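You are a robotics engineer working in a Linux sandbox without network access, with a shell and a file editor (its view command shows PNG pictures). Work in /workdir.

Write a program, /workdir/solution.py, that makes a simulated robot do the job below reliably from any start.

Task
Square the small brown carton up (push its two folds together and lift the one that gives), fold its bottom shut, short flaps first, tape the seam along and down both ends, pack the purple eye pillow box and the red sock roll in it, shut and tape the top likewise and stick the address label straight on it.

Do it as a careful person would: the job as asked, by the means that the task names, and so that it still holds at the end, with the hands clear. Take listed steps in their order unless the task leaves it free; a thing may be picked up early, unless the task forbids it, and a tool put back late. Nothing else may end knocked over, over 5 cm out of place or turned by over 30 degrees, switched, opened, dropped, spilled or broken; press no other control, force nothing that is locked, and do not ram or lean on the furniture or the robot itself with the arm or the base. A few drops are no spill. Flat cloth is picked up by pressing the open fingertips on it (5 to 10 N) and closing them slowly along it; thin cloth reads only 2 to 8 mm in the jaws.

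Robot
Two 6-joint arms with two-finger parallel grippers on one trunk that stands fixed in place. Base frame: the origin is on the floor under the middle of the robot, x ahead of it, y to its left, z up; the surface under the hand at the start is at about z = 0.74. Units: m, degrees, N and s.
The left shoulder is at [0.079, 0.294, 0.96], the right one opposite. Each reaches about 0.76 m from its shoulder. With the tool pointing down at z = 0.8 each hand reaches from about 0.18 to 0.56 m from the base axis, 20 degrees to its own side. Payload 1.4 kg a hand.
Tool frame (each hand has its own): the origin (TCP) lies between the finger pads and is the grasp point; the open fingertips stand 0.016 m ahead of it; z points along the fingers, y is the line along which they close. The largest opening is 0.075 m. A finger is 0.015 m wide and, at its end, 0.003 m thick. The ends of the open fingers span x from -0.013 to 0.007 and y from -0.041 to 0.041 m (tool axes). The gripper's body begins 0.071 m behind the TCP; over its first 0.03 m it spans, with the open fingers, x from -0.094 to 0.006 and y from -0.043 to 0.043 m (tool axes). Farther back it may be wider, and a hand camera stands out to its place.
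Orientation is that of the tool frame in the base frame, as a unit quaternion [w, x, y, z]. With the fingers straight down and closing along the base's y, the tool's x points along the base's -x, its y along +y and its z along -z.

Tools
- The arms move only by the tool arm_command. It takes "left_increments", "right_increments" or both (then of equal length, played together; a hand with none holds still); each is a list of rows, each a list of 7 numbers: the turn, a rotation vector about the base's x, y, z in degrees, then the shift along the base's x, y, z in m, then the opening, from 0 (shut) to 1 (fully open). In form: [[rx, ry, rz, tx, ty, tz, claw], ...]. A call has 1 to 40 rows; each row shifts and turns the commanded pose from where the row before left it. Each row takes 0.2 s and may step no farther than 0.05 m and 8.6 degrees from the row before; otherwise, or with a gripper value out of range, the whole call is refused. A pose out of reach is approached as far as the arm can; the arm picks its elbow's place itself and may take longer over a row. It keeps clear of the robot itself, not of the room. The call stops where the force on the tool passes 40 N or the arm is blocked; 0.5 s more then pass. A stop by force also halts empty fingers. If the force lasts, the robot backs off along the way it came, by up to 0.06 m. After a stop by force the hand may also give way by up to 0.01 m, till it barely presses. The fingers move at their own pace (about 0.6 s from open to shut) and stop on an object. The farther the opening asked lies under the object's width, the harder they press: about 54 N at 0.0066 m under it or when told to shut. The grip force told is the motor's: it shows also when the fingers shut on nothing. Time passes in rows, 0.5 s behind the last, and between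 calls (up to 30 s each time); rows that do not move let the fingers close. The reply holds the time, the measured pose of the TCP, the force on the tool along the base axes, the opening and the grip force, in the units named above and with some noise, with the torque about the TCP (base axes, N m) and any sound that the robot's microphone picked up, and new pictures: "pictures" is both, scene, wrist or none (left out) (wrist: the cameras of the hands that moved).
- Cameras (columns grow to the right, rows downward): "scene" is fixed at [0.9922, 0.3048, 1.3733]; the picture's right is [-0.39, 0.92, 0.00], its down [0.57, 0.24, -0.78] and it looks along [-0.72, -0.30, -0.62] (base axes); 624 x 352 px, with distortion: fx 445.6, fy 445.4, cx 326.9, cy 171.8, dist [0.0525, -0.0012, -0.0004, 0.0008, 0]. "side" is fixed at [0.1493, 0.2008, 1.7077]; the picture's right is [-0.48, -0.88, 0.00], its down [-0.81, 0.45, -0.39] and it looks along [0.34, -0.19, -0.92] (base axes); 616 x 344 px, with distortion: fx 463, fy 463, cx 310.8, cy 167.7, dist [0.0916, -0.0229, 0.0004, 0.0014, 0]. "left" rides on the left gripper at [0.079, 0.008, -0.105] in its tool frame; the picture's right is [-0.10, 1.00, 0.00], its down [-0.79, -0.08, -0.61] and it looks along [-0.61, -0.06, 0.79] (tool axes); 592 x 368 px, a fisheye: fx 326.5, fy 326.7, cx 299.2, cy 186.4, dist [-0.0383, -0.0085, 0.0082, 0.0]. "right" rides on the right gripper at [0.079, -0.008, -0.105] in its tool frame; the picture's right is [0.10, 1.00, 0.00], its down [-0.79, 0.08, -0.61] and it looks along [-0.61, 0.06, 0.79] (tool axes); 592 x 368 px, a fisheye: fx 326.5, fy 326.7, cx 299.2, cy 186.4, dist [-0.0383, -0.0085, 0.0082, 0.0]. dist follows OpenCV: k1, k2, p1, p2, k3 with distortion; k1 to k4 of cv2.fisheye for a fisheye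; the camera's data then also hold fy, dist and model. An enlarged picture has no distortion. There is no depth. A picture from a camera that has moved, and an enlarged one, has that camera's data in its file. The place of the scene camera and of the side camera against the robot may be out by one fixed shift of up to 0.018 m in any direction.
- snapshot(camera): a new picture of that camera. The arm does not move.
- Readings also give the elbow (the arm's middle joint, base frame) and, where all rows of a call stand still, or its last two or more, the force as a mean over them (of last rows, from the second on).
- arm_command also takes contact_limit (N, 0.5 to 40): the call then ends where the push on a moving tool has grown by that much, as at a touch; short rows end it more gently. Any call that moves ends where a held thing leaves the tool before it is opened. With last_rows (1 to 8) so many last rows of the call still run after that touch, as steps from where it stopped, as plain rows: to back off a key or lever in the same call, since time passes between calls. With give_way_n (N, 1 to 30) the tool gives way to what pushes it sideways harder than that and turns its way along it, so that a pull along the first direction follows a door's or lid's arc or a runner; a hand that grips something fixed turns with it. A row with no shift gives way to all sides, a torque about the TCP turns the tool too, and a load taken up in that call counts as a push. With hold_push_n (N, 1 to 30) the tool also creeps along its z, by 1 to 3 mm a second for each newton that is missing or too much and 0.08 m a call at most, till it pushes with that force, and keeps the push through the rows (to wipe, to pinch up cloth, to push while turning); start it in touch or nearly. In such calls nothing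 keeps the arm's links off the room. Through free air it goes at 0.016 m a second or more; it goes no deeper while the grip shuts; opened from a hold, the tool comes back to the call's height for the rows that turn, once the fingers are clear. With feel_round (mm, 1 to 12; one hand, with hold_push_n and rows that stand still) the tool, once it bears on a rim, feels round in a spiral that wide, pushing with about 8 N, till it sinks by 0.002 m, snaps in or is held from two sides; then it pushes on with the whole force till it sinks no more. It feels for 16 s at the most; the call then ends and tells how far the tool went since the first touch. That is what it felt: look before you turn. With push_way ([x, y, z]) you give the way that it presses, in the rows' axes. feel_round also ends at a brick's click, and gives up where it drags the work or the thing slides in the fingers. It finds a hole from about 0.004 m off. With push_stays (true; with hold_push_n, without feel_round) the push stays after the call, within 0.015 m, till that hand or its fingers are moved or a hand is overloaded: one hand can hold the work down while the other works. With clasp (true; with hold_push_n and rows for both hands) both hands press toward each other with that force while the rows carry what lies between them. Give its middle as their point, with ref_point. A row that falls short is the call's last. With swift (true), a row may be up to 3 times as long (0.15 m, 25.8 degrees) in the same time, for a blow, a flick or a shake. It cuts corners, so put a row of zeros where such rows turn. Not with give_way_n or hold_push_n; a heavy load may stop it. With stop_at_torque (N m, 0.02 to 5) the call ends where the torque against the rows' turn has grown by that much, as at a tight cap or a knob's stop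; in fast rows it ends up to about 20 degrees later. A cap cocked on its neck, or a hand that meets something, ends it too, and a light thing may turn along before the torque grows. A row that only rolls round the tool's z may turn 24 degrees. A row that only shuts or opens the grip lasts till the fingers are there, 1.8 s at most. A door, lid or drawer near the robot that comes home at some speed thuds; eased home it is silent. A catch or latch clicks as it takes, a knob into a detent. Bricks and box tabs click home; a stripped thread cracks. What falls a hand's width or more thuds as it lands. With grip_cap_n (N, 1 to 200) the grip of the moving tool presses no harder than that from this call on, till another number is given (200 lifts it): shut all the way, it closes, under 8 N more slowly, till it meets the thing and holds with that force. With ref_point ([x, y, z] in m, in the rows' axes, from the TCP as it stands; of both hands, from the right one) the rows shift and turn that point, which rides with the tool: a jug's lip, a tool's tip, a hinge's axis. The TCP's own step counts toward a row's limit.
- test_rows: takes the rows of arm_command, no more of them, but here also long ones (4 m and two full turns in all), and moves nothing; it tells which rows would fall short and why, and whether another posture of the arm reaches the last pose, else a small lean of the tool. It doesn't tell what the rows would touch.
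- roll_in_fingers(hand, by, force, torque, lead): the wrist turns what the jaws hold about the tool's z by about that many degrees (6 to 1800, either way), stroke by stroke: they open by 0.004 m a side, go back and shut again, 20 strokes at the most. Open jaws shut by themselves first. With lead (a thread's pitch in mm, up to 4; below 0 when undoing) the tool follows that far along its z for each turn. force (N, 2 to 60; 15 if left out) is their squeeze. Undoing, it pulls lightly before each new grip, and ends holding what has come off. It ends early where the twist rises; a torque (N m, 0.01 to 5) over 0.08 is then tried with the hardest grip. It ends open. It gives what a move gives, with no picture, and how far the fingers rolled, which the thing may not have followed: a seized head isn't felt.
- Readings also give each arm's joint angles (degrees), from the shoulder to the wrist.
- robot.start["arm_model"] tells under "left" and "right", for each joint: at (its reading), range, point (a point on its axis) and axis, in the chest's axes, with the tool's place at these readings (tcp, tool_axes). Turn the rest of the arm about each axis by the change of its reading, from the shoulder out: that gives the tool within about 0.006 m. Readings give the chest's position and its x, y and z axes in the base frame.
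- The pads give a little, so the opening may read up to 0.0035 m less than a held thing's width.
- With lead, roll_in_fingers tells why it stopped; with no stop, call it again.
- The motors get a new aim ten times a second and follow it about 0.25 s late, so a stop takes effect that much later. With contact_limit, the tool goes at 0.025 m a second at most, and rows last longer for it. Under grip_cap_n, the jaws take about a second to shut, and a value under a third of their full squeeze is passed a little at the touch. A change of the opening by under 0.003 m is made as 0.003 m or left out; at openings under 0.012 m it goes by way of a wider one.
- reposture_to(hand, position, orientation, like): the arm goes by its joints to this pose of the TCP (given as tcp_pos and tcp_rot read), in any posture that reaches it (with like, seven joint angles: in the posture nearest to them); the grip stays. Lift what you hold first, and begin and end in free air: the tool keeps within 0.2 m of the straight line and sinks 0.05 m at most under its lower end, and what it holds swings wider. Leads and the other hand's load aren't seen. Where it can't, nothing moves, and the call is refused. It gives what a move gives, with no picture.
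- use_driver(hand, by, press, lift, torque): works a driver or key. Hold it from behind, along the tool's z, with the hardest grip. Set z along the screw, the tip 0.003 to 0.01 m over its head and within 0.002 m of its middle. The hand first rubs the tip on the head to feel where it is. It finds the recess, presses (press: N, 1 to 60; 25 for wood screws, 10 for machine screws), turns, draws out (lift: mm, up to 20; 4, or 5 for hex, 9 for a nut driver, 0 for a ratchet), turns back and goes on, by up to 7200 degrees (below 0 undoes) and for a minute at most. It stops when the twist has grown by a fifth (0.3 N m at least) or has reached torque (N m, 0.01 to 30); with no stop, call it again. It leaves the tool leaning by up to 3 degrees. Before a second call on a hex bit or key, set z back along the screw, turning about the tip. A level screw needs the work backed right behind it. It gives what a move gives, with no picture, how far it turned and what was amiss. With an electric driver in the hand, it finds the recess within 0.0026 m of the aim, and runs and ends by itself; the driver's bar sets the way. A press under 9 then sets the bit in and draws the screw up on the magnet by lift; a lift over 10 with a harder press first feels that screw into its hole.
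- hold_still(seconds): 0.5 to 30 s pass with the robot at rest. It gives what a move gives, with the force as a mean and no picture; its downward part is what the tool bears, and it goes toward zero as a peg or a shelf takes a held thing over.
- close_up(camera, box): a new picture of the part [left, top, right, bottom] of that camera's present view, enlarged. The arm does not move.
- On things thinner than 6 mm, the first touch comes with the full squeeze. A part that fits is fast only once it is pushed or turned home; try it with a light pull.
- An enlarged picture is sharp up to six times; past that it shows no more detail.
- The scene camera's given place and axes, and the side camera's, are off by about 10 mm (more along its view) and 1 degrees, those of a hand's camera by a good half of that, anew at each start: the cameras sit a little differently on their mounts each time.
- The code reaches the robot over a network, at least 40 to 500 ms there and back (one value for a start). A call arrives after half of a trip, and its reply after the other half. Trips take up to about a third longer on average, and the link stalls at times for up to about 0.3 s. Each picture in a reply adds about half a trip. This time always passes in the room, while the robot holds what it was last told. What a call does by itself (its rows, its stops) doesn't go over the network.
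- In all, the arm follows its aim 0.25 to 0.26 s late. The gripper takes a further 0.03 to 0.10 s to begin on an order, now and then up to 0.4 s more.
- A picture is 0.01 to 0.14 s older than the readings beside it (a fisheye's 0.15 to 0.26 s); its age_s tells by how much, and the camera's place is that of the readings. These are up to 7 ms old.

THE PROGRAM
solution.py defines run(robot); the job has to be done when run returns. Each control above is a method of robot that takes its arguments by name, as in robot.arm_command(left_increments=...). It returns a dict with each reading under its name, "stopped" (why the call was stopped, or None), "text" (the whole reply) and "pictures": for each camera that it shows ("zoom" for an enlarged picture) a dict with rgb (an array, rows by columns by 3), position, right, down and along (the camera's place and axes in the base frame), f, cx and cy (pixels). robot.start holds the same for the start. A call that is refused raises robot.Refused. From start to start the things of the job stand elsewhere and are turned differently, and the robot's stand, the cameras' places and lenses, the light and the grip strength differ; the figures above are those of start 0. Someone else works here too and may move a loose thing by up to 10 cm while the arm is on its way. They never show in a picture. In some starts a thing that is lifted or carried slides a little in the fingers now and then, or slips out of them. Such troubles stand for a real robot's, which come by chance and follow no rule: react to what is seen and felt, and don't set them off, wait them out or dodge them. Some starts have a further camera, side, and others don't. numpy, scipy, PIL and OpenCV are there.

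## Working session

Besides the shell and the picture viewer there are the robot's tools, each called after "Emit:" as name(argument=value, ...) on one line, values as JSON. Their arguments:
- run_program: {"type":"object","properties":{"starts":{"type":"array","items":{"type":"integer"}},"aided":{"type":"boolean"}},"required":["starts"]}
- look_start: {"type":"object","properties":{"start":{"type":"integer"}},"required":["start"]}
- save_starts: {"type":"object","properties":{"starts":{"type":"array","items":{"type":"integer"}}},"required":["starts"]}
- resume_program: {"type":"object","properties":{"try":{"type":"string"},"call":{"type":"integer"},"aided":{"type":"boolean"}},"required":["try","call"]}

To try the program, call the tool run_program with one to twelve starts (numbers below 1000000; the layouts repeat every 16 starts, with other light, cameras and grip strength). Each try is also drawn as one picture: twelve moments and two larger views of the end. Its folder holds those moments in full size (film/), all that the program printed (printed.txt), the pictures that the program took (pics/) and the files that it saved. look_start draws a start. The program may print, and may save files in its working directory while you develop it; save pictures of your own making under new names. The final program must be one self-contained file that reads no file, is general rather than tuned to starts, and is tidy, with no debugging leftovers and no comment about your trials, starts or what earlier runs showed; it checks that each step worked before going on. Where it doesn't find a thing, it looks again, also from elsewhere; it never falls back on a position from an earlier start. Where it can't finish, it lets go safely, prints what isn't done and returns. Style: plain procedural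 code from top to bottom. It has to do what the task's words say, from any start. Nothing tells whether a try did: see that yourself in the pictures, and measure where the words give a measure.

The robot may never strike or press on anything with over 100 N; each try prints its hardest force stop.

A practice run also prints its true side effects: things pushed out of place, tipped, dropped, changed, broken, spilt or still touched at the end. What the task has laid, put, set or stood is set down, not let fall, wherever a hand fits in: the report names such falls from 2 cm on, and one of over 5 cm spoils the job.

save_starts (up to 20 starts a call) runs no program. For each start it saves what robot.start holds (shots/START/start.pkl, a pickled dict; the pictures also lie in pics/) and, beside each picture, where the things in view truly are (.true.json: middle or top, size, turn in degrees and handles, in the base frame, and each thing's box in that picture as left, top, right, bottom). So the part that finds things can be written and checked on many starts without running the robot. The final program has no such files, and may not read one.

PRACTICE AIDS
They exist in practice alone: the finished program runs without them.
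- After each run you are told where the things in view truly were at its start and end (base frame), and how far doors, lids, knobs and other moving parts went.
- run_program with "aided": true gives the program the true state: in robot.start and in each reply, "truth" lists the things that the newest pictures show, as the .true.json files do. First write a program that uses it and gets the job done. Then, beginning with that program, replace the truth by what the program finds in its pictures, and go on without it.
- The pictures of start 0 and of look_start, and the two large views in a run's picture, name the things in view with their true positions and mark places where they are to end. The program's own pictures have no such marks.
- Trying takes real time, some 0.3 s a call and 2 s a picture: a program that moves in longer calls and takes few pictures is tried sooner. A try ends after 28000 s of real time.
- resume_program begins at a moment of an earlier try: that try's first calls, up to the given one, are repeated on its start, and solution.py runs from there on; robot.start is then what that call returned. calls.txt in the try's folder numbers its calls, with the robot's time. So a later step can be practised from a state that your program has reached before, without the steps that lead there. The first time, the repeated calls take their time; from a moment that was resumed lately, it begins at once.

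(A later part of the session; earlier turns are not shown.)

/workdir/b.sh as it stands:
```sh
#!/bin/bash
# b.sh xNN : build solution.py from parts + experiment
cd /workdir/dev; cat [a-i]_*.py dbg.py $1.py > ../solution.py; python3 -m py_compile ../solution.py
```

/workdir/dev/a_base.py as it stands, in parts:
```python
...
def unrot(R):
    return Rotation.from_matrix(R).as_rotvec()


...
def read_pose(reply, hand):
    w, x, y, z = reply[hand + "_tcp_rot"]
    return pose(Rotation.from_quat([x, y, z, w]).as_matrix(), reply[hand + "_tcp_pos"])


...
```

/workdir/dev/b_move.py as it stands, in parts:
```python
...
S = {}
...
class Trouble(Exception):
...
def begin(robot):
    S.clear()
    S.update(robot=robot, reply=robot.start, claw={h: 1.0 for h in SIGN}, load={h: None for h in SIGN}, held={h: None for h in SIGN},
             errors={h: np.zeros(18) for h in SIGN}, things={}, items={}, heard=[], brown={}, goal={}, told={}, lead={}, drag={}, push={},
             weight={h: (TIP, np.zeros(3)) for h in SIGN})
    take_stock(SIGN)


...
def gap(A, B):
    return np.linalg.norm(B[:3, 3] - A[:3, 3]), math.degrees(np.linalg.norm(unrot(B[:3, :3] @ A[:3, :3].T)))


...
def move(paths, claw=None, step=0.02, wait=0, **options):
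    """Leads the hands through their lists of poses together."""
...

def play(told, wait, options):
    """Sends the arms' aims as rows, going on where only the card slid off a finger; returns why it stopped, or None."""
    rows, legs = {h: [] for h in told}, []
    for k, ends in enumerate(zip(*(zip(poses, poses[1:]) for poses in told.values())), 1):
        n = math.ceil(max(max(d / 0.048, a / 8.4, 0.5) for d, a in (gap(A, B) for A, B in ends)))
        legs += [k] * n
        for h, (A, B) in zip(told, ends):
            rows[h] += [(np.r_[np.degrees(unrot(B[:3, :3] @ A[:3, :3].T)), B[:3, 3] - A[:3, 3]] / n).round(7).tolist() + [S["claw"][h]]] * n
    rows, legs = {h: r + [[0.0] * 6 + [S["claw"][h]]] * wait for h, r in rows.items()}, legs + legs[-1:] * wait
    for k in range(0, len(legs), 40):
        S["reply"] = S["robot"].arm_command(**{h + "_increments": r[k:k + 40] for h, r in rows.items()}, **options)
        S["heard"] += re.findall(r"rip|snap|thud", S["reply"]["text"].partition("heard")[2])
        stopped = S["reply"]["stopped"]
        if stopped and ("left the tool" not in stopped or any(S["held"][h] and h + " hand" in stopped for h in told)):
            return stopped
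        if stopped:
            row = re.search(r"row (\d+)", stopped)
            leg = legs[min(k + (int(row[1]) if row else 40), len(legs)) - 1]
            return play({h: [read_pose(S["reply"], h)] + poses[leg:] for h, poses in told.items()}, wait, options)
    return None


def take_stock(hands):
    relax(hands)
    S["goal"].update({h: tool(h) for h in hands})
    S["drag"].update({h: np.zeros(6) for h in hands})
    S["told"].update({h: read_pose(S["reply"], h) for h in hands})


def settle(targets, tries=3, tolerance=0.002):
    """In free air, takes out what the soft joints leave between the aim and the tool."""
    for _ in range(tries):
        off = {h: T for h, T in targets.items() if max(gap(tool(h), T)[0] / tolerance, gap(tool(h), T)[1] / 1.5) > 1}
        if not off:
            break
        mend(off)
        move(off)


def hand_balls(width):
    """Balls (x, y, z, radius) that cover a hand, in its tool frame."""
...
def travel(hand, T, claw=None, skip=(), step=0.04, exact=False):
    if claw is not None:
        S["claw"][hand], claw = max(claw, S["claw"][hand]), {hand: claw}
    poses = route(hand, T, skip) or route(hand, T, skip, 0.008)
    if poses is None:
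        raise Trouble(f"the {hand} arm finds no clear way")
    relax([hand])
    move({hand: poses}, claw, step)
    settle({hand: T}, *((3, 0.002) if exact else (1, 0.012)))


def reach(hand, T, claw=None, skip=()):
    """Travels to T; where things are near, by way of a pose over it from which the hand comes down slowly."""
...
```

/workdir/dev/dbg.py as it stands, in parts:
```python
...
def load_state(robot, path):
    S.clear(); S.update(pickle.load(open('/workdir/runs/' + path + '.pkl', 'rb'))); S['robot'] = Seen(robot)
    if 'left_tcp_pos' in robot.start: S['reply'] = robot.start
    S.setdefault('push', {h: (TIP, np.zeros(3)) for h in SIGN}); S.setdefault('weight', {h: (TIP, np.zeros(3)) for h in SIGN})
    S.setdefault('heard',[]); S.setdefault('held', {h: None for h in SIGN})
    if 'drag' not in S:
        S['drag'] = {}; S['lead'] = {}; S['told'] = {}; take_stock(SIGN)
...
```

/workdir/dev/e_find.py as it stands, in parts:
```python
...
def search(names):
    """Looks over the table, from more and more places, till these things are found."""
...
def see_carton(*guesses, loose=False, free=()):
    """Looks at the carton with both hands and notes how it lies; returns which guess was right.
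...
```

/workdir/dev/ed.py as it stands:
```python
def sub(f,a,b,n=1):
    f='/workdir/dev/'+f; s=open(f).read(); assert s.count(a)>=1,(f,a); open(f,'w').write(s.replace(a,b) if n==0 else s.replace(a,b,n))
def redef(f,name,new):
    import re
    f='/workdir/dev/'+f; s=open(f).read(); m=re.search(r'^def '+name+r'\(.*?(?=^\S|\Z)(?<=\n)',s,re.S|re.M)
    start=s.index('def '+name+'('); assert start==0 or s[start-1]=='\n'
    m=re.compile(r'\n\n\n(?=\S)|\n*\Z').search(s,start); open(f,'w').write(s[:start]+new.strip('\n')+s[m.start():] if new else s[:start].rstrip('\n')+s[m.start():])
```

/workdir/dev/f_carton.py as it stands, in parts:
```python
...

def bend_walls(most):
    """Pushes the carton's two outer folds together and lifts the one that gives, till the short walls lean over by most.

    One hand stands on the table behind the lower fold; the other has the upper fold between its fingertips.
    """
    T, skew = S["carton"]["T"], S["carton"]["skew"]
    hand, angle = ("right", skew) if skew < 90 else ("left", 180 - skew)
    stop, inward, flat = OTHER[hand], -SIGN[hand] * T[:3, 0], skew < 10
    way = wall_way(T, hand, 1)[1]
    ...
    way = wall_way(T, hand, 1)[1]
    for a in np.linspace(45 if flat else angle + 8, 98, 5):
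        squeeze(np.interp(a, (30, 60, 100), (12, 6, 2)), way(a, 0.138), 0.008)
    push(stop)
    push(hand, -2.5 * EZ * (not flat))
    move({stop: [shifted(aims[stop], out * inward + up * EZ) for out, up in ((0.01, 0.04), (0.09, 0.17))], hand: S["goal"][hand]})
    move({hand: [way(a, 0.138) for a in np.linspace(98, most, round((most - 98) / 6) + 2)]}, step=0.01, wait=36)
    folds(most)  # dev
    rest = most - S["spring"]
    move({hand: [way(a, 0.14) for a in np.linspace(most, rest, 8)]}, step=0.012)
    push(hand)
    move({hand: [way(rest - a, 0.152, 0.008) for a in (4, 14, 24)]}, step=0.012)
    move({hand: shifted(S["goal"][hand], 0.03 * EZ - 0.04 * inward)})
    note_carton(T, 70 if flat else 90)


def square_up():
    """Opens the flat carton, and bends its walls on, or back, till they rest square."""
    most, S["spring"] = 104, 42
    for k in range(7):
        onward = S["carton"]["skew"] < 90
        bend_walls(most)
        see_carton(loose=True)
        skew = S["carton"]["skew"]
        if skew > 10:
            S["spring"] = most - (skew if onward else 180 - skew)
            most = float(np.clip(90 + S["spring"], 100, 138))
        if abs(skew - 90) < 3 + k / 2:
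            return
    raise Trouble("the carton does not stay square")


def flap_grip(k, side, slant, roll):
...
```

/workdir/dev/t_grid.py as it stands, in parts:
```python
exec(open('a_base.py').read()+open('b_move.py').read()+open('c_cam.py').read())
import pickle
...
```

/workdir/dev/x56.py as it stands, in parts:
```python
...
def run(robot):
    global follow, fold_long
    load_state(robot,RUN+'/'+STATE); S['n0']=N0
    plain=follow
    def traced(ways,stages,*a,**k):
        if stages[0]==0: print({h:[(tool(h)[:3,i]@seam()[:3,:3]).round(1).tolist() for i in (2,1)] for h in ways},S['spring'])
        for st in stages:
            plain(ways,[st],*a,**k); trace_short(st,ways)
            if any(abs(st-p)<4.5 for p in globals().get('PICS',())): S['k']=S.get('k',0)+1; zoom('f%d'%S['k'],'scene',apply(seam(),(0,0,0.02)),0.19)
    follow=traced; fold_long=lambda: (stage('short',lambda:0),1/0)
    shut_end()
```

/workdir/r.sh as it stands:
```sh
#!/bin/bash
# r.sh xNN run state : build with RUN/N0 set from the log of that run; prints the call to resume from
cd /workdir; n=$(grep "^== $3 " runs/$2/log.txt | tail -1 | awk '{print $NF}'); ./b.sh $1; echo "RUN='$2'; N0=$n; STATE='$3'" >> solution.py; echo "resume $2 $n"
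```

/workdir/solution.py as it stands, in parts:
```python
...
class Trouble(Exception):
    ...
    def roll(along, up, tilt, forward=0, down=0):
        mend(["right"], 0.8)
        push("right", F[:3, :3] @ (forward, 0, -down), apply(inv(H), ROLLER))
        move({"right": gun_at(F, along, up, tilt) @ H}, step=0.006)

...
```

```bash
cd /workdir; sed -n '/== clear/,/== stood/p' runs/098_start79/log.txt | cut -c1-200; for s in 65 67 69 71 72 73 74 75 76 77 78; do echo $s $(sed -n '/== clear/,/== stood/p' runs/098_start$s/log.txt | grep -o "^[0-9.]* sk [0-9]*\|hd [-0-9.]* sk [0-9.]*\| sk [0-9]* \[" | sed 's/hd [-0-9.]* //; s/\[//' | tr '\n' ';'); done; cat dev/e_find.py | sed -n '/^def fit_carton/,$p'
```

```text
== clear t 138 real 69 call 79
1 see t 145 mid [ 0.334 -0.038  0.746] hd 9.5 sk 2.0 sh 0.81 [0 0 0 0] | off [-3  3  0] 0.2 sk 2 [0 0 0 0]
  slide left 0.72
  slide right 0.72
2 see t 170 mid [ 0.387 -0.114  0.746] hd 0.4 sk 2.0 sh 0.82 [0 0 0 0] | off [-1  1  0] 0.6 sk 2 [0 0 0 0]
104 sk 105 lift 0 lf [ 84 744] L [ 87 162] R [-6 -5] [[0, -2], [-2, 4]]
3 see t 222 mid [ 0.386 -0.077  0.811] hd -0.2 sk 63.3 sh 0.44 [0 0 0 0] | off [-1 -8  6] 0.1 sk 55 [0 0 0 0]
4 see t 226 mid [ 0.387 -0.071  0.804] hd -0.5 sk 54.3 sh 0.90 [0 0 0 0] | off [ 1 -2 -1] 0.3 sk 55 [0 0 0 0]
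138.0 sk 135 lift 0 lf [100 743] L [ 85 161] R [-11  -9] [[-1, -1], [-5, 7]]
5 see t 270 mid [ 0.387 -0.004  0.818] hd -1.6 sk 95.2 sh 0.73 [0 0 0 0] | off [ 0  3 -1] 0.5 sk 92 [0 0 0 0]
132.80093478628106 sk 40 lift 0 lf [101 744] L [-98  87] R [14 65] [[3, 2], [0, -2]]
6 see t 317 mid [ 0.388 -0.05   0.807] hd -0.3 sk 57.3 sh 0.94 [0 0 0 0] | off [-1  0  0] 0.6 sk 57 [0 0 0 0]
100.05761747687058 sk 107 lift 0 lf [ 97 744] L [105 160] R [-3 -7] [[-1, -1], [0, 4]]
7 see t 355 mid [ 0.386 -0.016  0.818] hd -2.4 sk 88.2 sh 0.94 [0 0 0 0] | off [1 0 0] 0.6 sk 88 [0 0 0 0]
stand up 0.32 left (-30, 1, -0.035, 34) [ 0.415  -0.1     0.8668]
8 see t 386 mid [ 0.415 -0.098  0.867] hd 43.2 sk 75.6 sh 0.90 [0 0 0 0] | off [ 1 -2  0] 1.0 sk 79 [0 0 0 0]
== stood t 386 real 298 call 214
65 sk 2.0; sk 2 ;sk 2.0; sk 2 ;104 sk 105;sk 54.2; sk 54 ;138.0 sk 135;sk 90.9; sk 92 ;sk 78.4; sk 84 ;sk 82.8; sk 84 ;
67 sk 2.0; sk 2 ;sk 2.0; sk 2 ;sk 2.0; sk 2 ;104 sk 105;sk 54.9; sk 55 ;138.0 sk 135;sk 92.7; sk 92 ;sk 81.8; sk 82 ;
69 sk 2.0; sk 2 ;sk 2.0; sk 2 ;104 sk 107;sk 56.1; sk 56 ;137.8650874746008 sk 135;sk 91.6; sk 92 ;sk 85.8; sk 87 ;
71 sk 2.0; sk 2 ;sk 2.0; sk 2 ;104 sk 106;sk 54.9; sk 56 ;138.0 sk 135;sk 91.1; sk 92 ;sk 86.7; sk 87 ;
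72 sk 2.0; sk 2 ;sk 2.0; sk 2 ;104 sk 107;sk 56.2; sk 57 ;137.8137946281387 sk 135;sk 92.1; sk 93 ;sk 81.0; sk 82 ;
73 sk 2.0; sk 2 ;sk 2.0; sk 2 ;104 sk 106;sk 54.2; sk 55 ;138.0 sk 135;sk 93.3; sk 92 ;sk 83.6; sk 87 ;
74 sk 2.0; sk 2 ;sk 2.0; sk 2 ;104 sk 110;sk 46.4; sk 46 ;138.0 sk 135;sk 90.5; sk 90 ;sk 78.4; sk 81 ;
75 sk 2.0; sk 2 ;sk 2.0; sk 2 ;104 sk 106;sk 54.8; sk 55 ;138.0 sk 135;sk 91.3; sk 92 ;sk 82.8; sk 85 ;
76 sk 2.0; sk 2 ;sk 2.0; sk 2 ;104 sk 102;sk 51.2; sk 52 ;138.0 sk 135;sk 90.9; sk 92 ;sk 82.5; sk 84 ;
77 sk 2.0; sk 2 ;104 sk 103;sk 52.6; sk 53 ;138.0 sk 135;sk 92.5; sk 92 ;sk 88.3; sk 88 ;
78 sk 2.0; sk 2 ;sk 2.0; sk 2 ;104 sk 105;sk 53.1; sk 54 ;138.0 sk 135;sk 92.4; sk 92 ;sk 88.5; sk 88 ;
def fit_carton(views, guesses, loose, free):
    """The guess that suits the pictures best, the carton's pose, skew and flaps, and whether they show it clearly."""
    skew, flaps = S["carton"]["skew"], S["carton"]["flaps"].copy()

    def placed(T, x):
        centre = T[:3, 3] * (1, 1, 0)
        return pose(turn(EZ, x[2]), centre + (x[0], x[1], 0)) @ shifted(T, -centre), x[3] if loose else skew, flaps

    def panels(T, x):
        return [("card", box_corners(slab)) for slab in carton_slabs(*placed(T, x))]

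    def contrast(k, angle):
        flaps[k] = angle
        slabs = carton_slabs(*placed(guesses[best], x))
        return sum(flap_contrast(view, slabs, k) for view in views) * (1 - abs(angle - S["carton"]["flaps"][k]) / 220)

    found = [climb(lambda x: likeness(views, panels(T, x))[0], (0, 0, 0, skew), (0.02, 0.02, 6, 12), 3) for T in guesses]
    best = int(np.argmax([worth for worth, _ in found]))
    x = found[best][1]
    for reaches in ((10, 6, 4), (6, 4, 3)):
        for k in free:
            flaps[k] = max(range(-6, 136 if k % 2 else 94, 3), key=lambda angle: contrast(k, angle))
        x, share = fit_edges(views, lambda x: (carton_slabs(*placed(guesses[best], x)), [v["C"] for v in views]), x, (0.01, 0.01, 4, 6), reaches)
    S["share"] = share  # dev
    return best, placed(guesses[best], x), shows(views, panels(guesses[best], x), np.eye(4), 0.5) * share


def see_carton(*guesses, loose=False, free=()):
    """Looks at the carton with both hands and notes how it lies; returns which guess was right.

    A guess is a pose of the carton, which may be off by a shift and a turn on the table.
    A loose carton may be skewed, and the free flaps may stand at any angle.
    """
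    for turned in (0, 25, -25, 10):
        target = middle() + 0.01 * EZ
        S["views"] = [watch(hand, target, 0.38, 55, SIGN[hand] * turned) for hand in SIGN]
        best, state, clear = fit_carton(S["views"], guesses or [S["carton"]["T"]], loose, free)
        if clear > 0.25:
            note_carton(*state)
        tell_carton(S["views"], clear, target)  # dev
        if clear > 0.5 and np.linalg.norm((middle() - target)[:2]) < 0.06:
            return best
    raise Trouble("the carton does not lie as it should")
```

```bash
cd /workdir/dev && cat > /tmp/e1.py <<'EOF'
from ed import *
sub('f_carton.py', 'def bend_walls(most):', 'def bend_walls(most, rest):')
sub('f_carton.py', '''    rest = most - S["spring"]
''', '')
redef('f_carton.py', 'square_up', '''def square_up():
    """Opens the flat carton, and bends its walls on, or back, till they rest square; notes how far the card springs back."""
    most, spring = 104, 42
    for k in range(7):
        onward = S["carton"]["skew"] < 90
        bend_walls(most, most - spring)
        see_carton(loose=True)
        skew = S["carton"]["skew"]
        if skew > 10:
            spring = most - (skew if onward else 180 - skew)
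            S["spring"] = max(S.get("spring", 0), spring)
            most = float(np.clip(90 + spring, 100, 138))
        if 87 - k / 2 < skew < 98:
            return
    raise Trouble("the carton does not stay square")
''')
redef('b_move.py', 'play', '''def play(told, wait, options):
    """Sends the arms' aims as rows, going on past a row that falls a little short and where only the card slid off a finger.

    Returns why it stopped, or None.
    """
    rows, legs = {h: [] for h in told}, []
    for k, ends in enumerate(zip(*(zip(poses, poses[1:]) for poses in told.values())), 1):
        n = math.ceil(max(max(d / 0.048, a / 8.4, 0.5) for d, a in (gap(A, B) for A, B in ends)))
        legs += [k] * n
        for h, (A, B) in zip(told, ends):
            rows[h] += [(np.r_[np.degrees(unrot(B[:3, :3] @ A[:3, :3].T)), B[:3, 3] - A[:3, 3]] / n).round(7).tolist() + [S["claw"][h]]] * n
    rows, legs = {h: r + [[0.0] * 6 + [S["claw"][h]]] * wait for h, r in rows.items()}, legs + legs[-1:] * wait
    k, missed = 0, 0.0
    while k < len(legs):
        S["reply"] = S["robot"].arm_command(**{h + "_increments": r[k:k + 40] for h, r in rows.items()}, **options)
        text, stopped = S["reply"]["text"], S["reply"]["stopped"]
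        S["heard"] += re.findall(r"rip|snap|thud", text.partition("heard")[2])
        if stopped and ("left the tool" not in stopped or any(S["held"][h] and h + " hand" in stopped for h in told)):
            return stopped
        if stopped:
            row = re.search(r"row (\\d+)", stopped)
            leg = legs[min(k + (int(row[1]) if row else 40), len(legs)) - 1]
            return play({h: [read_pose(S["reply"], h)] + poses[leg:] for h, poses in told.items()}, wait, options)
        short = re.search(r"out of reach.*?row (\\d+).*?short by ([\\d.]+) m", text)
        if short:
            S["astray"] |= set(told)
            missed += float(short[2]) + 0.003
            if missed > 0.05:
                return "out of reach"
        k += int(short[1]) if short else 40
    return None


def realign(hand):
    """In free air, sets the arm's aim anew after rows that fell short."""
    T = S["told"][hand]
    try:
        S["reply"] = S["robot"].reposture_to(hand=hand, position=T[:3, 3].tolist(), orientation=quaternion(T), like=S["reply"][hand + "_joint angles"])
        S["astray"].discard(hand)
    except S["robot"].Refused:
        pass
''')
sub('b_move.py', '''    move({hand: poses}, claw, step)
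''', '''    move({hand: poses}, claw, step)
    if hand in S["astray"]:
        realign(hand)
''')
sub('b_move.py', 'heard=[], brown', 'heard=[], astray=set(), brown')
sub('dbg.py', "S.setdefault('heard',[]);", "S.setdefault('heard',[]); S.setdefault('astray',set());")
EOF
PYTHONPATH=. python3 /tmp/e1.py; cat a_base.py
```

```text
import itertools
import math
import re
import numpy as np
import cv2
from scipy.optimize import least_squares
from scipy.spatial.transform import Rotation

TABLE = 0.74
SIGN = {"left": 1.0, "right": -1.0}
LOW = np.array([-148.0, -88.0, 2.0, -88.0, 2.0, -118.0])
HIGH = np.array([173.0, 118.0, 175.0, 88.0, 178.0, 118.0])
EX, EY, EZ = np.eye(3)


def vec(*a):
    return np.array(a, float)


def unit(v):
    v = np.asarray(v, float)
    return v / np.linalg.norm(v)


def turn(axis, degrees):
    return cv2.Rodrigues(unit(axis) * math.radians(degrees))[0]


def rot(v):
    return cv2.Rodrigues(np.asarray(v, float))[0]


def unrot(R):
    return Rotation.from_matrix(R).as_rotvec()


def pose(R, p):
    T = np.eye(4)
    T[:3, :3], T[:3, 3] = R, p
    return T


def inv(T):
    return pose(T[:3, :3].T, -T[:3, :3].T @ T[:3, 3])


def apply(T, p):
    return np.asarray(p, float) @ T[:3, :3].T + T[:3, 3]


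def aim(z, x):
    """Tool axes with the fingers along z and the camera's side towards x."""
    z = unit(z)
    x = unit(np.asarray(x, float) - z * np.dot(x, z))
    return np.column_stack([x, np.cross(z, x), z])


def links(hand, q):
    """Frames of the six links and of the tool, for joint angles in degrees."""
    s = SIGN[hand]
    T = pose(turn(EZ, -s * q[0]), (0.06, 0.3 * s, 0.96))
    out = [T]
    for shift, axis, angle in (((0.02, 0, 0), EY, q[1]), ((0, 0, 0.264), EY, q[2] - 90),
                               ((0.245, 0, 0.06), EY, q[3]), ((0.074, 0, 0), EZ, s * (q[4] - 90)),
                               ((0, 0, 0), EX, -s * q[5])):
        T = T @ pose(turn(axis, angle), shift)
        out.append(T)
    out.append(T @ pose(aim(EX, -EZ), (0.1663, 0, -0.044)))
    return out


def joints_for(hand, T):
    """Joint angles for a tool pose, and the margin (degrees) to the nearest limit."""
    s = SIGN[hand]
    w = apply(T, (-0.044, 0, -0.1663)) - (0.06, 0.3 * s, 0.96)
    yaw = math.atan2(w[1], w[0])
    R = turn(EZ, -math.degrees(yaw)) @ T[:3, :3]
    side = math.asin(np.clip(R[1, 2], -1, 1))
    pitch = math.atan2(-R[2, 2], R[0, 2])
    x = (turn(EY, math.degrees(pitch)) @ turn(EZ, math.degrees(side))).T @ R[:, 0]
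    roll = math.atan2(x[1], -x[2])
    r = math.hypot(w[0], w[1]) - 0.02 - 0.074 * math.cos(pitch)
    h = w[2] + 0.074 * math.sin(pitch)
    upper, fore, d = 0.264, math.hypot(0.245, 0.06), math.hypot(r, h)
    far = max(0.0, d - (upper + fore))
    bend = math.acos(np.clip((d * d - upper ** 2 - fore ** 2) / (2 * upper * fore), -1, 1))
    q1 = math.degrees(math.atan2(r, h) - math.atan2(fore * math.sin(bend), upper + fore * math.cos(bend)))
    q2 = math.degrees(bend + math.atan2(0.06, 0.245))
    q = vec(-s * math.degrees(yaw), q1, q2, math.degrees(pitch) - q1 - q2 + 90,
            90 + s * math.degrees(side), -s * math.degrees(roll))
    margin = min(np.min(q - LOW), np.min(HIGH - q), math.degrees(bend) - 15 - 1000 * far)
    return q, margin


def read_pose(reply, hand):
    w, x, y, z = reply[hand + "_tcp_rot"]
    return pose(Rotation.from_quat([x, y, z, w]).as_matrix(), reply[hand + "_tcp_pos"])


def read_joints(reply, hand):
    return np.array(reply[hand + "_joint angles"], float)[[0, 1, 3, 4, 5, 6]]
```

```bash
cd /workdir/dev && cat > /tmp/e1.py <<'EOF'
from ed import *
sub('b_move.py', '''    T = S["told"][hand]
    try:
        S["reply"] = S["robot"].reposture_to(hand=hand, position=T[:3, 3].tolist(), orientation=quaternion(T), like=S["reply"][hand + "_joint angles"])
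''', '''    position, orientation = S["told"][hand][:3, 3], np.roll(Rotation.from_matrix(S["told"][hand][:3, :3]).as_quat(), 1)
    try:
        S["reply"] = S["robot"].reposture_to(hand=hand, position=position.tolist(), orientation=orientation.tolist(),
                                             like=list(S["reply"][hand + "_joint angles"]))
''')
sub('x56.py', "S['n0']=N0\n", "S['n0']=N0; S['astray']|=set(globals().get('ASTRAY',()))\n")
EOF
PYTHONPATH=. python3 /tmp/e1.py; cd ..
./r.sh x56 098_start76 sock; echo "ASTRAY=['left','right']" >> solution.py
```

```text
resume 098_start76 581
```

Emit:
resume_program(try="098_start76", call=581, aided=true)

```text
start 76: the program ran to its end; ended at 950 s after 72 calls; force stops 0; side effects: none; picture: runs/108_start76/film.png
truly, at the start (base frame, m): small brown carton middle [0.474, 0.125, 0.742], turned -69.0 degrees; purple eye pillow box middle [0.522, 0.315, 0.758], turned 91.0 degrees; small brown carton inside top [0.432, 0.109, 0.818], turned -69.0 degrees; red sock roll middle [0.377, -0.159, 0.76], turned 64.0 degrees; address label middle [0.598, 0.485, 0.815], turned -102.0 degrees; small brown carton front bottom flap middle [0.391, 0.094, 0.742], turned to 0.0 degrees (shut 90.0, open 0.0); small brown carton back bottom flap middle [0.444, -0.047, 0.751], turned to 0.0 degrees (shut 90.0, open 0.0); small brown carton left bottom flap middle [0.382, 0.128, 0.748], turned to 0.0 degrees (shut 90.0, open 0.0); small brown carton back wall middle [0.527, -0.015, 0.751], turned to 178.0 degrees (shut 90.0, open 0.0); small brown carton left wall middle [0.462, 0.158, 0.748], turned to 2.0 degrees (shut 90.0, open 0.0); small brown carton left top flap middle [0.541, 0.188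, 0.748], turned to 0.0 degrees (shut 90.0, open 0.0); small brown carton front top flap middle [0.557, 0.156, 0.742], turned to 0.0 degrees (shut 90.0, open 0.0); small brown carton back top flap middle [0.61, 0.016, 0.751], turned to 0.0 degrees (shut 90.0, open 0.0); red tape gun middle [0.503, -0.293, 0.769], turned 1.0 degrees
truly, at the end (base frame, m): small brown carton middle [0.484, 0.066, 0.792], turned -48.0 degrees; purple eye pillow box middle [0.425, -0.031, 0.765], turned 42.0 degrees; small brown carton inside top [0.427, 0.015, 0.748], turned -48.0 degrees; red sock roll middle [0.474, 0.013, 0.767], turned 42.0 degrees; address label middle [0.598, 0.485, 0.815], turned -102.0 degrees; small brown carton back top flap middle [0.373, -0.039, 0.881], turned to 1.0 degrees (shut 90.0, open 0.0); small brown carton left top flap middle [0.38, 0.069, 0.84], turned to 88.8 degrees (shut 90.0, open 0.0); small brown carton back wall middle [0.373, -0.04, 0.792], turned to 91.9 degrees (shut 90.0, open 0.0); small brown carton left wall middle [0.354, 0.097, 0.792], turned to 88.1 degrees (shut 90.0, open 0.0); small brown carton right top flap middle [0.478, -0.044, 0.85], turned to 74.0 degrees (shut 90.0, open 0.0); small brown carton front top flap middle [0.485, 0.066, 0.881], turned to -0.8 degrees (shut 90.0, open 0.0); small brown carton right wall middle [0.503, -0.071, 0.792], turned to 88.1 degrees (shut 90.0, open 0.0); small brown carton left bottom flap middle [0.38, 0.069, 0.746], turned to 89.8 degrees (shut 90.0, open 0.0); small brown carton back bottom flap middle [0.401, -0.014, 0.742], turned to 90.1 degrees (shut 90.0, open 0.0); small brown carton right bottom flap middle [0.477, -0.043, 0.746], turned to 89.8 degrees (shut 90.0,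 open 0.0); small brown carton front bottom flap middle [0.456, 0.041, 0.742], turned to 90.1 degrees (shut 90.0, open 0.0)
truly, parts that move: small brown carton front bottom flap turns from 90 (shut) to 0 (open) degrees: 0 at the start, -5.5 to 90.3 on the way, 90.1 at the end; small brown carton back bottom flap turns from 90 (shut) to 0 (open) degrees: 0 at the start, -4.8 to 90.3 on the way, 90.1 at the end; small brown carton left bottom flap turns from 90 (shut) to 0 (open) degrees: 0 at the start, 0 to 152 on the way, 89.8 at the end; small brown carton back wall turns from 90 (shut) to 0 (open) degrees: 178 at the start, 45 to 178 on the way, 91.9 at the end; small brown carton left wall turns from 90 (shut) to 0 (open) degrees: 2 at the start, 2 to 135 on the way, 88.1 at the end; small brown carton left top flap turns from 90 (shut) to 0 (open) degrees: 0 at the start, 0 to 150.7 on the way, 88.8 at the end; small brown carton front top flap turns from 90 (shut) to 0 (open) degrees: 0 at the start, -1 to 1.9 on the way, -0.8 at the end; small brown carton back top flap turns from 90 (shut) to 0 (open) degrees: 0 at the start, -0.5 to 1 on the way, 1 at the end
```

```bash
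cd /workdir; cat runs/108_start76/log.txt | cut -c1-200; sed -n '582,594p' runs/108_start76/calls.txt | tr '\n' ';'; cat dev/h_tape.py
```

```text
18 see t 904 mid [0.435 0.013 0.792] hd 42.8 sk 90.0 sh 0.74 [ 3 -3  0  0] | off [4 0 0] 1.8 sk 88 [-1  1  1 -2]
  rated 1.16
{'left': [[-0.0, -0.0, -1.0], [1.0, -0.0, -0.0]], 'right': [[0.0, -0.3, -0.9], [1.0, 0.0, 0.0]]} 47.09479394357736
0.0 C [5 3 0] 41 88 [-1  1  1  1] l [113  46  43][191  49  44] e[ 3  1 -1] r [-123    7   41][-200    5   41] e[-2 -1 -4]
10.0 C [5 3 0] 41 88 [-1  5  1  4] l [107  46  44][185  49  46] e[6 1 0] r [-117    7   43][-195    6   45] e[-5 -1 -1]
19.0 C [5 3 0] 41 88 [-1 11  1  9] l [99 46 42][177  49  44] e[6 1 0] r [-110    8   44][-187    5   45] e[-6 -1  1]
29.0 C [5 3 0] 41 88 [-1 14  1 13] l [95 46 42][172  48  44] e[10  1  3] r [-104    8   43][-182    6   44] e[-8  0  3]
38.0 C [5 3 0] 41 88 [-1 28  1 16] l [82 46 37][160  48  38] e[5 1 2] r [-101    8   42][-178    6   44] e[-12   0   7]
48.0 C [5 3 0] 41 88 [-1 44  1 37] l [71 45 30][149  47  30] e[ 0  1 -1] r [-84   9  34][-161    7   35] e[-2 -1  4]
58.0 C [5 3 0] 41 88 [-1 52  1 54] l [66 45 24][143  47  24] e[0 1 0] r [-74   9  25][-152    6   25] e[ 2 -1  0]
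67.0 C [5 3 0] 41 88 [-1 60  1 61] l [61 45 19][139  47  19] e[0 1 1] r [-71   9  19][-148    7   19] e[ 2 -1  2]
77.0 C [5 3 0] 41 88 [-1 71  1 74] l [56 44 10][133  46   9] e[-2  0  0] r [-66  10   9][-144    8    9] e[ 3  0 -1]
87.0 C [5 3 0] 41 88 [-1 78  1 76] l [50 43  5][127  45   3] e[-6 -1  2] r [-66  10   7][-143    8    6] e[2 0 5]
96.0 C [5 3 0] 41 88 [-1 86  1 89] l [47 42 -4][125  44  -6] e[-9 -2  2] r [-64  10  -4][-141    7   -5] e[3 0 2]
106.0 C [5 3 0] 41 88 [ -1  95   1 102] l [ 47  42 -13][122  44 -15] e[-9 -2  1] r [-63  10 -15][-137    7  -16] e[ 5 -1  0]
116.0 C [4 3 0] 41 88 [ -1 102   1 111] l [ 50  42 -19][114  44 -21] e[-10  -2   3] r [-61  10 -24][-125    8  -25] e[ 9  0 -1]
125.0 C [3 3 0] 41 88 [ -1 116   1 120] l [ 61  42 -30][114  44 -31] e[-3 -1  0] r [-66  10 -31][-119    8  -32] e[ 6  0 -1]
135.0 C [3 3 0] 41 88 [ -1 127   1 125] l [ 66  43 -38][111  45 -38] e[-3 -1  0] r [-71  10 -35][-120    9  -35] e[ 2  1 -2]
  ! 55 934.5 stopped in row 1 (left hand): the held thing left the tool; the commanded pose is now the measured one
144.0 C [2 3 0] 41 88 [ -1 138   1 124] l [ 75  43 -42][112  44 -42] e[-2 -1  1] r [-71  11 -34][-120    9  -35] e[ 2  1 -2]
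154.0 C [2 3 0] 41 88 [ -1 149   1 124] l [ 82  45 -48][111  46 -48] e[-2  0  1] r [-71  11 -34][-120    9  -34] e[ 2  1 -1]
154.0 C [2 3 0] 41 88 [ -1 151   1 124] l [ 83  44 -50][112  45 -50] e[-1  0 -1] r [-71  11 -34][-120    9  -34] e[ 2  1 -1]
19 see t 950 mid [0.431 0.009 0.792] hd 40.3 sk 90.0 sh 0.62 [ 3 87  0 78] | off [-3 -1  0] 0.8 sk 88 [-1 89  1 74]
== short t 950 real 0 call 653
CRASH ZeroDivisionError('division by zero') [('shut_end', 'fold_long()'), ('<lambda>', "follow=traced; fold_long=lambda: (stage('short',lambda:0),1/0)")]
582 899.6 s arm_command;583 900.4 s reposture_to;584 900.5 s snapshot;585 903.3 s arm_command;586 904.2 s reposture_to;587 904.3 s snapshot;588 911.5 s arm_command;589 914.3 s arm_command;590 915.1 s arm_command;591 916.2 s arm_command;592 916.3 s snapshot;593 916.4 s snapshot;594 917.5 s arm_command;

# ---------------------------------------------------------------- taping

def gun_at(F, along, up, tilt, bank=0):
    """The gun's pose with its roller's middle at this place by the seam and its handle tilted forward."""
    R = turn(EY, tilt) @ turn(EX, bank) @ np.column_stack([-EZ, -EX, EY])
    return F @ at_tip(R, (along, 0, up), ROLLER)


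def strokes(far, near):
    """The roller's places, the gun's tilts and the pushes (forward, down): to the first part of the top, and from there on."""
    first = [(-0.16, -0.02, far, 0, 0), (-0.145, -0.045, far, 0, 0), (-0.128, -0.045, far, 0, 0), (-0.128, -0.045, far, 4, 0)]
    first += [(-0.128, z, far, 7, 0) for z in (-0.045, -0.033, -0.021, -0.01)]
    first += [(-0.128, -0.003, far + 5, 2, 0), (-0.122, 0.014, far / 2 - 5, 0, 0), (-0.1, 0.016, -10, 0, 0)]
    first += [(-0.1, 0.011, -10, 0, down) for down in (0, 4, 8)] + [(s, 0.01, -10, 0, 8) for s in (-0.088, -0.076, -0.064, -0.052)]
    rest = [(s, 0.008, tilt, 0, 8) for s, tilt in zip(np.arange(-0.04, 0.105, 0.018), (-10, -10, -5, 0, 5, 10, 18, 26, 34))]
    rest += [(0.1, 0.008, 45, 0, 4), (0.104, 0.014, near - 12, 0, 0), (0.138, 0.014, near - 4, 0, 0), (0.142, -0.006, near, 0, 0)]
    rest += [(s, -0.024, near, 0, 0) for s in (0.141, 0.133, 0.125)]
    rest += [(0.124, z, near, -4, 0) for z in np.linspace(-0.024, -0.046 if upper_end() else -0.056, 4)]
    return first, rest


def plan_tape(F, H):
    """How well the seam at F can be taped; the gun's tilts at both walls; the left hand's poses across the seam and beside it."""
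    load, claws = S["load"]["right"], dict(S["claw"])
    S["load"]["right"], S["claw"]["right"] = balls_at("gun", inv(H)), 0.3

    def stroke(stages):
        poses = [gun_at(F, *stage[:3]) @ H for stage in stages]
        return ease("right", poses, ("carton", "gun", "arm")), np.vstack([arm_balls("right", joints("right", T)[0]) for T in poses])

    def best_press(options, balls, rise):
        rated = sorted(((ease("left", [T, shifted(T, rise * EZ)], ("carton", "arm")) - cost, T) for T, cost in options), key=lambda o: -o[0])
        best = (-2, None)
        for rating, T in rated:
            if rating > best[0]:
                best = max(best, (min(rating, apart(arm_balls("left", joints("left", T)[0]), balls) / 0.03), T), key=lambda b: b[0])
        return best

    first = {far: stroke(strokes(far, 0)[0][:2] + strokes(far, 0)[0][5::4]) for far in (-50, -42, -34, -26)}
    far = max(first, key=lambda f: min(first[f][0], 0.6) - f / 200)
    S["claw"]["left"] = 0.6
    across = best_press([(F @ at_tip(turn(EY, lean) @ aim(-EZ, roll * EX), (along, 0, 0)), abs(along - 0.05) * 5 + abs(lean - 20) / 200)
                         for along in (0.05, 0.065) for lean in range(10, 51, 8) for roll in (1, -1)], first[far][1], 0.075)
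    S["claw"]["left"] = 0.0
    options = [(F @ at_tip(turn(EZ, way) @ turn(EX, lean) @ turn(EZ, roll) @ aim(-EZ, EX), (along, -0.058, 0.002)), lean / 200 + abs(along) * 2)
               for along in (-0.04, 0, 0.04) for way in (0, 25, 50) for lean in (35, 50) for roll in range(0, 360, 30)]
    best = (-3, None, None)
    for near in (64, 58, 52):
        rest = strokes(0, near)[1]
        rating, balls = stroke(rest[::3] + [(*rest[-1][:2], tilt) for tilt in (near, 34)])
        beside = best_press(options, balls, 0.04)
        best = max(best, (min(rating, beside[0]) + near / 200 - 0.32, near, beside[1]), key=lambda b: b[0])
    S["load"]["right"], S["claw"] = load, claws
    S["why"] = np.round([first[far][0], across[0], rating, beside[0]], 2)  # dev
    return min(first[far][0], across[0], best[0]), far, best[1], across[1], best[2]


def hold_flaps(T):
    """Catches both long flaps with the left hand's open fingers and presses them shut."""
    def way(rise, claw):
        return shifted(T, rise * EZ), claw
    travel("left", *way(0.075, 1.0), exact=True)
    follow({"left": way}, ((0.04, 1.0), (0.03, 0.9), (0.02, 0.8), (0.01, 0.7), (0.005, 0.65), (0, 0.6), (-0.003, 0.6), (-0.003, 0.6)))
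    S["carton"]["flaps"][4 * upper_end():][:4] = 90
    note_carton()


def tape_seam():
    """Holds the long flaps shut and runs the gun up one end wall, along the seam and down the other, where it cuts the tape."""
    H, F = gun_grip(1, 15), seam()
    rating, far, near, across, beside = plan_tape(F, H)
    print("tape", round(rating, 2), far, near, S["why"])  # dev
    if rating < -0.2:
        raise Trouble("the hands cannot reach along the seam")
    first, rest = strokes(far, near)
    travel("right", rest_pose("right"))
    hold_flaps(across)
    take("gun", lambda: best_grip("gun", [S["items"]["gun"]], [gun_grip(1, 15)]))
    travel("right", gun_at(F, *first[0][:3]) @ H, exact=True)
    H = check_grip("gun", 0.009)

    def roll(along, up, tilt, forward=0, down=0):
        mend(["right"], 0.8)
        push("right", F[:3, :3] @ (forward, 0, -down), apply(inv(H), ROLLER))
        move({"right": gun_at(F, along, up, tilt) @ H}, step=0.006)

    def lift_left():
        push("left")
        move({"left": S["goal"]["left"]})
        relax(["left"])
        move({"left": shifted(S["goal"]["left"], 0.04 * EZ - 0.02 * F[:3, 1])})

    roll(*first[0])
    push("left", -8 * EZ)
    move({"left": S["goal"]["left"]})
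    S["heard"] = []
    for stage in first[1:]:
        roll(*stage)
    lift_left()
    travel("left", shifted(beside, 0.025 * EZ), 0.0, exact=True)
    move({"left": beside}, step=0.008)
    for force in (6, 12):
        mend(["left"], 0.8)
        push("left", -force * EZ)
        move({"left": beside})
    for stage in rest:
        if stage[2] == 45:
            push("left", -15 * EZ + 2 * F[:3, 0])
            move({"left": beside})
        roll(*stage)
    trace_gun(F, H, stage)  # dev
    for tilt in range(near - 6, 21, -6):
        if S["heard"][-1:] != ["snap"]:
            stage = (*stage[:2], tilt)
            roll(*stage, -4)
    print("heard", S["heard"], stage)  # dev
    roll(0.145, *stage[1:3])
    relax(["right"])
    lift_left()
    travel("left", rest_pose("left"))
    put("gun", S["items"]["gun"])


def leg_contrast(view, end):
    """How much the middle of an end wall, just under the rim, differs from the card on both sides of it."""
    strips = (apply(seam(), block((end * (LENGTH / 2 + BOARD),), w + vec(-0.005, 0, 0.005), (-0.012, -0.018, -0.024))) for w in (0, -0.04, 0.04))
    tape, *card = (np.median(sample(view["tone"], project(view["pic"], view["C"], points)), 0) for points in strips)
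    return np.linalg.norm(tape - card, axis=1).min()


def tape_lies():
    """Whether the hands' cameras show tape all along the seam and down both end walls."""
    F = seam()
    far = watch("right", apply(F, (-LENGTH / 2, 0, -0.02)), 0.28, 40, 70)
    patches = [[("orange", block((s - 0.03, s + 0.03), (-0.012, 0.012), (0,)))] for s in (-0.07, 0, 0.07)]
    print("  tape seen", [(shows([view], patch, F), S["why"])[1] for patch in patches for view in S["views"]], leg_contrast(far, -1), leg_contrast(S["views"][0], 1)); S["far"] = far["pic"]["rgb"]; dump_views("t%d" % upper_end(), S["views"] + [far])  # dev
    along = all(any(shows([view], patch, F, 0.1) for view in S["views"] + [far]) for patch in patches)
    return along and leg_contrast(far, -1) > 0.022 and leg_contrast(S["views"][0], 1) > 0.08


def tape_end():
    """Brings the carton to where the arms reach along its seam, tapes it, and sees that the tape holds."""
    long = list(flap_pair(False).values())
    see_carton(loose=not upper_end(), free=long)
    if min(S["carton"]["flaps"][long]) < 28:
        fold_long()
    clear_bench(-0.1)
    bring(*S["places"]["top" if upper_end() else "bottom"], suits=lambda: plan_tape(seam(), gun_grip(1, 15))[0] > 0.22)
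    tape_seam()
    note_carton(skew=90)
    see_carton()
    if not tape_lies():
        raise Trouble("the tape does not lie along the seam and down both ends")
```

```bash
cd /workdir; cat dev/i_job.py; ./r.sh x50 098_start73 shut1; echo "STOP=3" >> solution.py
```

```text
# ---------------------------------------------------------------- the job

def plan_bench():
    """Chooses where the carton is squared, shut and packed: on the table, before the leaflet, and where the arms do best."""
    x, T = float(np.clip(S["mat"][0] - 0.08, 0.425, 0.465)), S["carton"]["T"]
    nearer = min(x, S["mat"][0] + 0.015)
    S["places"] = dict(bottom=(nearer, -0.125, 42), rolling=(nearer, -0.03, 0), packing=(nearer, 0.01, 42), top=(x, -0.135, 39))
    here, best = (*middle()[:2], heading(T)), (-1, None)
    loose = {name: S["things"].pop(name) for name in ("gun", "sock", "box")}
    for place in [here] + list(itertools.product(np.clip(S["mat"][0] + vec(-0.025, -0.005), 0.36, 0.48), (-0.05, -0.09, -0.13), (20, 10, 0))):
        cost = 0.1 * (place is not here) - place[1]
        if 0.55 - cost > best[0]:
            note_carton(flat_pose(*place), 90)
            rating = min(wall_way(S["carton"]["T"], hand, lean)[0] for hand, lean in (("left", 0.7), ("right", 1)))
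            rating = min(rating, plan_stand_up([((42, nearer, -0.125), 0)])[0], 0.55)
            best = max(best, (rating - cost, place), key=lambda b: b[0])
    S["things"].update(loose)
    note_carton(T, 2)
    print("bench", round(best[0], 2), np.round(best[1], 3), best[1] is here)  # dev
    if best[1] is None:
        raise Trouble("there is no room to work on the carton")
    S["places"]["flat"] = best[1]


def room_needed():
    """Slabs round where the carton will stand and pass, and round the hands that will square it."""
    needed = [(on_table(*place), vec(0.08, 0.115, 0.25)) for name, place in S["places"].items() if name != "flat"]
    if S["carton"]["skew"] < 25:
        needed += [(T, vec(0.127, 0.185, 0.03)) for T in places_between(footing(), on_table(*S["places"]["flat"]))]
        claws = dict(S["claw"])
        S["claw"].update(left=0.0, right=0.0)
        for hand, lean, radius in (("left", 0.7, 0.012), ("right", 1, 0.166)):
            balls = arm_balls(hand, joints(hand, wall_way(flat_pose(*S["places"]["flat"]), hand, lean)[1](0, radius))[0])
            needed += [(pose(np.eye(3), ball[:3]), np.full(3, 0.75 * ball[3])) for ball in balls]
        S["claw"] = claws
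    return needed


def clear_bench(least=0.25):
    """Lays the gun ready for the grip that tapes, and moves what lies where the carton will be worked on."""
    for name in ("gun", "sock", "box"):
        if name in S["things"] and spot_rating(name, S["items"][name], room_needed()) < least:
            carry(name, free_spot(name, room_needed()))


def prepare():
    place = calibrate()
    set_gauge(place)  # dev
    survey()
    S.setdefault("home", S["items"]["gun"])
    plan_bench()


def open_carton():
    """Squares the carton up and stands it with its bottom end upward."""
    if S["carton"]["skew"] < 25:
        see_carton()
        bring(*S["places"]["flat"], near=0.02, straight=4)
    if abs(S["carton"]["T"][2, 2]) < 0.5:
        if abs(S["carton"]["skew"] - 90) > 6:
            square_up()
        stand_up(*S["places"]["bottom"], loose=True)


def put_gun_back():
    for _ in range(3):
        far, turned = gap(locate("gun"), S["home"])
        if far < 0.025 and turned < 15:
            return
        if room(balls_at("gun", S["home"]), [slab for name in ("sock", "box", "carton") for slab in S["things"].get(name, [])]) < 0:
            raise Trouble("something lies in the gun's place")
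        carry("gun", S["home"])
    raise Trouble("the gun is not back in its place")


def withdraw():
    for hand in SIGN:
        travel(hand, rest_pose(hand))


def let_go():
    """Lifts both hands out of whatever they touch, sets down what they hold, and finds what they have lost."""
    relax(SIGN)
    S["goal"] = {hand: tool(hand) for hand in SIGN}
    for hand in SIGN:
        if not S["held"][hand] and S["load"][hand] is None and S["reply"][hand + "_grip_width"] < 0.06:
            move({}, {hand: S["reply"][hand + "_grip_width"] / 0.075 + 0.1}, wait=3, grip_cap_n=200)
        for back, up in ((0.015, 0.005), (0.015, 0.015)) + ((0, 0.025),) * 6:
            T = raised(hand, backed(S["goal"][hand], back), up)
            if (tip(hand)[2] < (1.01 if "carton" not in S else carton_corners(S["carton"]["T"])[:, 2].max() + 0.08)
                    and joints(hand, T)[1] > 2 and clearance(hand, joints(hand, T)[0], ("carton", "table", *HANDS)) > -0.01):
                move({hand: T}, step=0.01)
    if "carton" in S and abs(S["carton"]["T"][2, 2]) > 0.5:
        S["things"]["carton"][12:] = [(shifted(seam(), FLAP / 2 * EZ), vec(LENGTH, WIDTH, FLAP) / 2)]
    for hand in SIGN:
        name = S["held"][hand] and S["held"][hand][0]
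        if name and holds(name):
            put(name, S["items"][name])
        elif name:
            unload(hand)
            if name == "gun" or S["carton"]["T"][2, 2] < 0.5 or not lies_inside(name):
                search([name])
    withdraw()


STEPS = [("finding the things", prepare), ("making room", clear_bench), ("squaring the carton up", open_carton),
         ("folding the bottom shut", shut_end), ("taping the bottom", tape_end), ("turning the carton over", turn_over),
         ("packing the box", lambda: pack("box")), ("packing the sock roll", lambda: pack("sock")),
         ("folding the top shut", shut_end), ("taping the top", tape_end), ("sticking the label on", stick_label),
         ("putting the gun back", put_gun_back)]


def attempt(step, tries):
    """Does a step, letting go and starting it anew where it goes wrong; returns what went wrong last, or None."""
    for k in range(tries):
        try:
            if k:
                let_go()
            return step()
        except (Trouble, S["robot"].Refused) as trouble:
            why = str(trouble)
            tell_trouble(trouble)  # dev
    return why


def run(robot):
    begin(robot)
    for n, (_, step) in enumerate(STEPS):
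        why = attempt(step, 4)
        if why:
            print(f"Not done, as {why}: {', '.join(what for what, _ in STEPS[n:])}.")
            if attempt(let_go, 2) is None and "home" in S:
                attempt(put_gun_back, 1)
            break
    if attempt(withdraw, 3):
        print("Not done: taking the hands away.")
resume 098_start73 220
```

Emit:
resume_program(try="098_start73", call=220, aided=true)

```text
start 73: the program ran to its end; ended at 1160 s after 488 calls; force stops 0; side effects: none; picture: runs/109_start73/film.png
truly, at the start (base frame, m): small brown carton middle [0.366, 0.178, 0.742], turned -90.0 degrees; purple eye pillow box middle [0.371, 0.389, 0.758], turned 14.0 degrees; small brown carton inside top [0.322, 0.178, 0.818], turned -90.0 degrees; red sock roll middle [0.389, -0.138, 0.76], turned -99.0 degrees; address label middle [0.502, 0.436, 0.815], turned -90.0 degrees; small brown carton back bottom flap middle [0.277, 0.028, 0.751], turned to 0.0 degrees (shut 90.0, open 0.0); small brown carton back wall middle [0.366, 0.028, 0.751], turned to 178.0 degrees (shut 90.0, open 0.0); small brown carton front bottom flap middle [0.277, 0.178, 0.742], turned to 0.0 degrees (shut 90.0, open 0.0); small brown carton back top flap middle [0.454, 0.028, 0.751], turned to 0.0 degrees (shut 90.0, open 0.0); small brown carton left bottom flap middle [0.281, 0.213, 0.748], turned to 0.0 degrees (shut 90.0, open 0.0); small brown carton left wall middle [0.366, 0.213, 0.748], turned to 2.0 degrees (shut 90.0, open 0.0); small brown carton front top flap middle [0.455, 0.178, 0.742], turned to 0.0 degrees (shut 90.0, open 0.0); small brown carton left top flap middle [0.451, 0.213, 0.748], turned to 0.0 degrees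 (shut 90.0, open 0.0); label feeder middle [0.528, 0.436, 0.777], turned -90.0 degrees; red tape gun middle [0.483, -0.312, 0.769], turned 26.0 degrees
truly, at the end (base frame, m): small brown carton middle [0.483, -0.083, 0.792], turned -53.0 degrees; address label middle [0.392, -0.157, 0.846], turned -144.0 degrees; red tape gun middle [0.435, -0.46, 0.769], turned 47.0 degrees; small brown carton right top flap middle [0.467, -0.191, 0.839], turned to 89.9 degrees (shut 90.0, open 0.0); small brown carton right wall middle [0.491, -0.221, 0.792], turned to 87.6 degrees (shut 90.0, open 0.0); small brown carton back wall middle [0.364, -0.18, 0.792], turned to 92.4 degrees (shut 90.0, open 0.0); small brown carton back top flap middle [0.394, -0.157, 0.843], turned to 90.2 degrees (shut 90.0, open 0.0); label feeder middle [0.528, 0.436, 0.777], turned -90.0 degrees; small brown carton back bottom flap middle [0.394, -0.157, 0.742], turned to 90.0 degrees (shut 90.0, open 0.0); small brown carton front top flap middle [0.452, -0.106, 0.843], turned to 90.2 degrees (shut 90.0, open 0.0); small brown carton left top flap middle [0.38, -0.071, 0.839], turned to 89.9 degrees (shut 90.0, open 0.0); small brown carton left wall middle [0.356, -0.042, 0.792], turned to 87.6 degrees (shut 90.0, open 0.0)
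truly, parts that move: small brown carton back bottom flap turns from 90 (shut) to 0 (open) degrees: 0 at the start, -0.6 to 90.3 on the way, 90 at the end; small brown carton back wall turns from 90 (shut) to 0 (open) degrees: 178 at the start, 45 to 178 on the way, 92.4 at the end; small brown carton front bottom flap turns from 90 (shut) to 0 (open) degrees: 0 at the start, -0.1 to 90.3 on the way, 90 at the end; small brown carton back top flap turns from 90 (shut) to 0 (open) degrees: 0 at the start, -1.2 to 90.3 on the way, 90.2 at the end; small brown carton left bottom flap turns from 90 (shut) to 0 (open) degrees: 0 at the start, 0 to 148.2 on the way, 89.7 at the end; small brown carton left wall turns from 90 (shut) to 0 (open) degrees: 2 at the start, 2 to 135 on the way, 87.6 at the end; small brown carton front top flap turns from 90 (shut) to 0 (open) degrees: 0 at the start, -1.3 to 90.3 on the way, 90.2 at the end; small brown carton left top flap turns from 90 (shut) to 0 (open) degrees: 0 at the start, 0 to 148.7 on the way, 89.9 at the end
```

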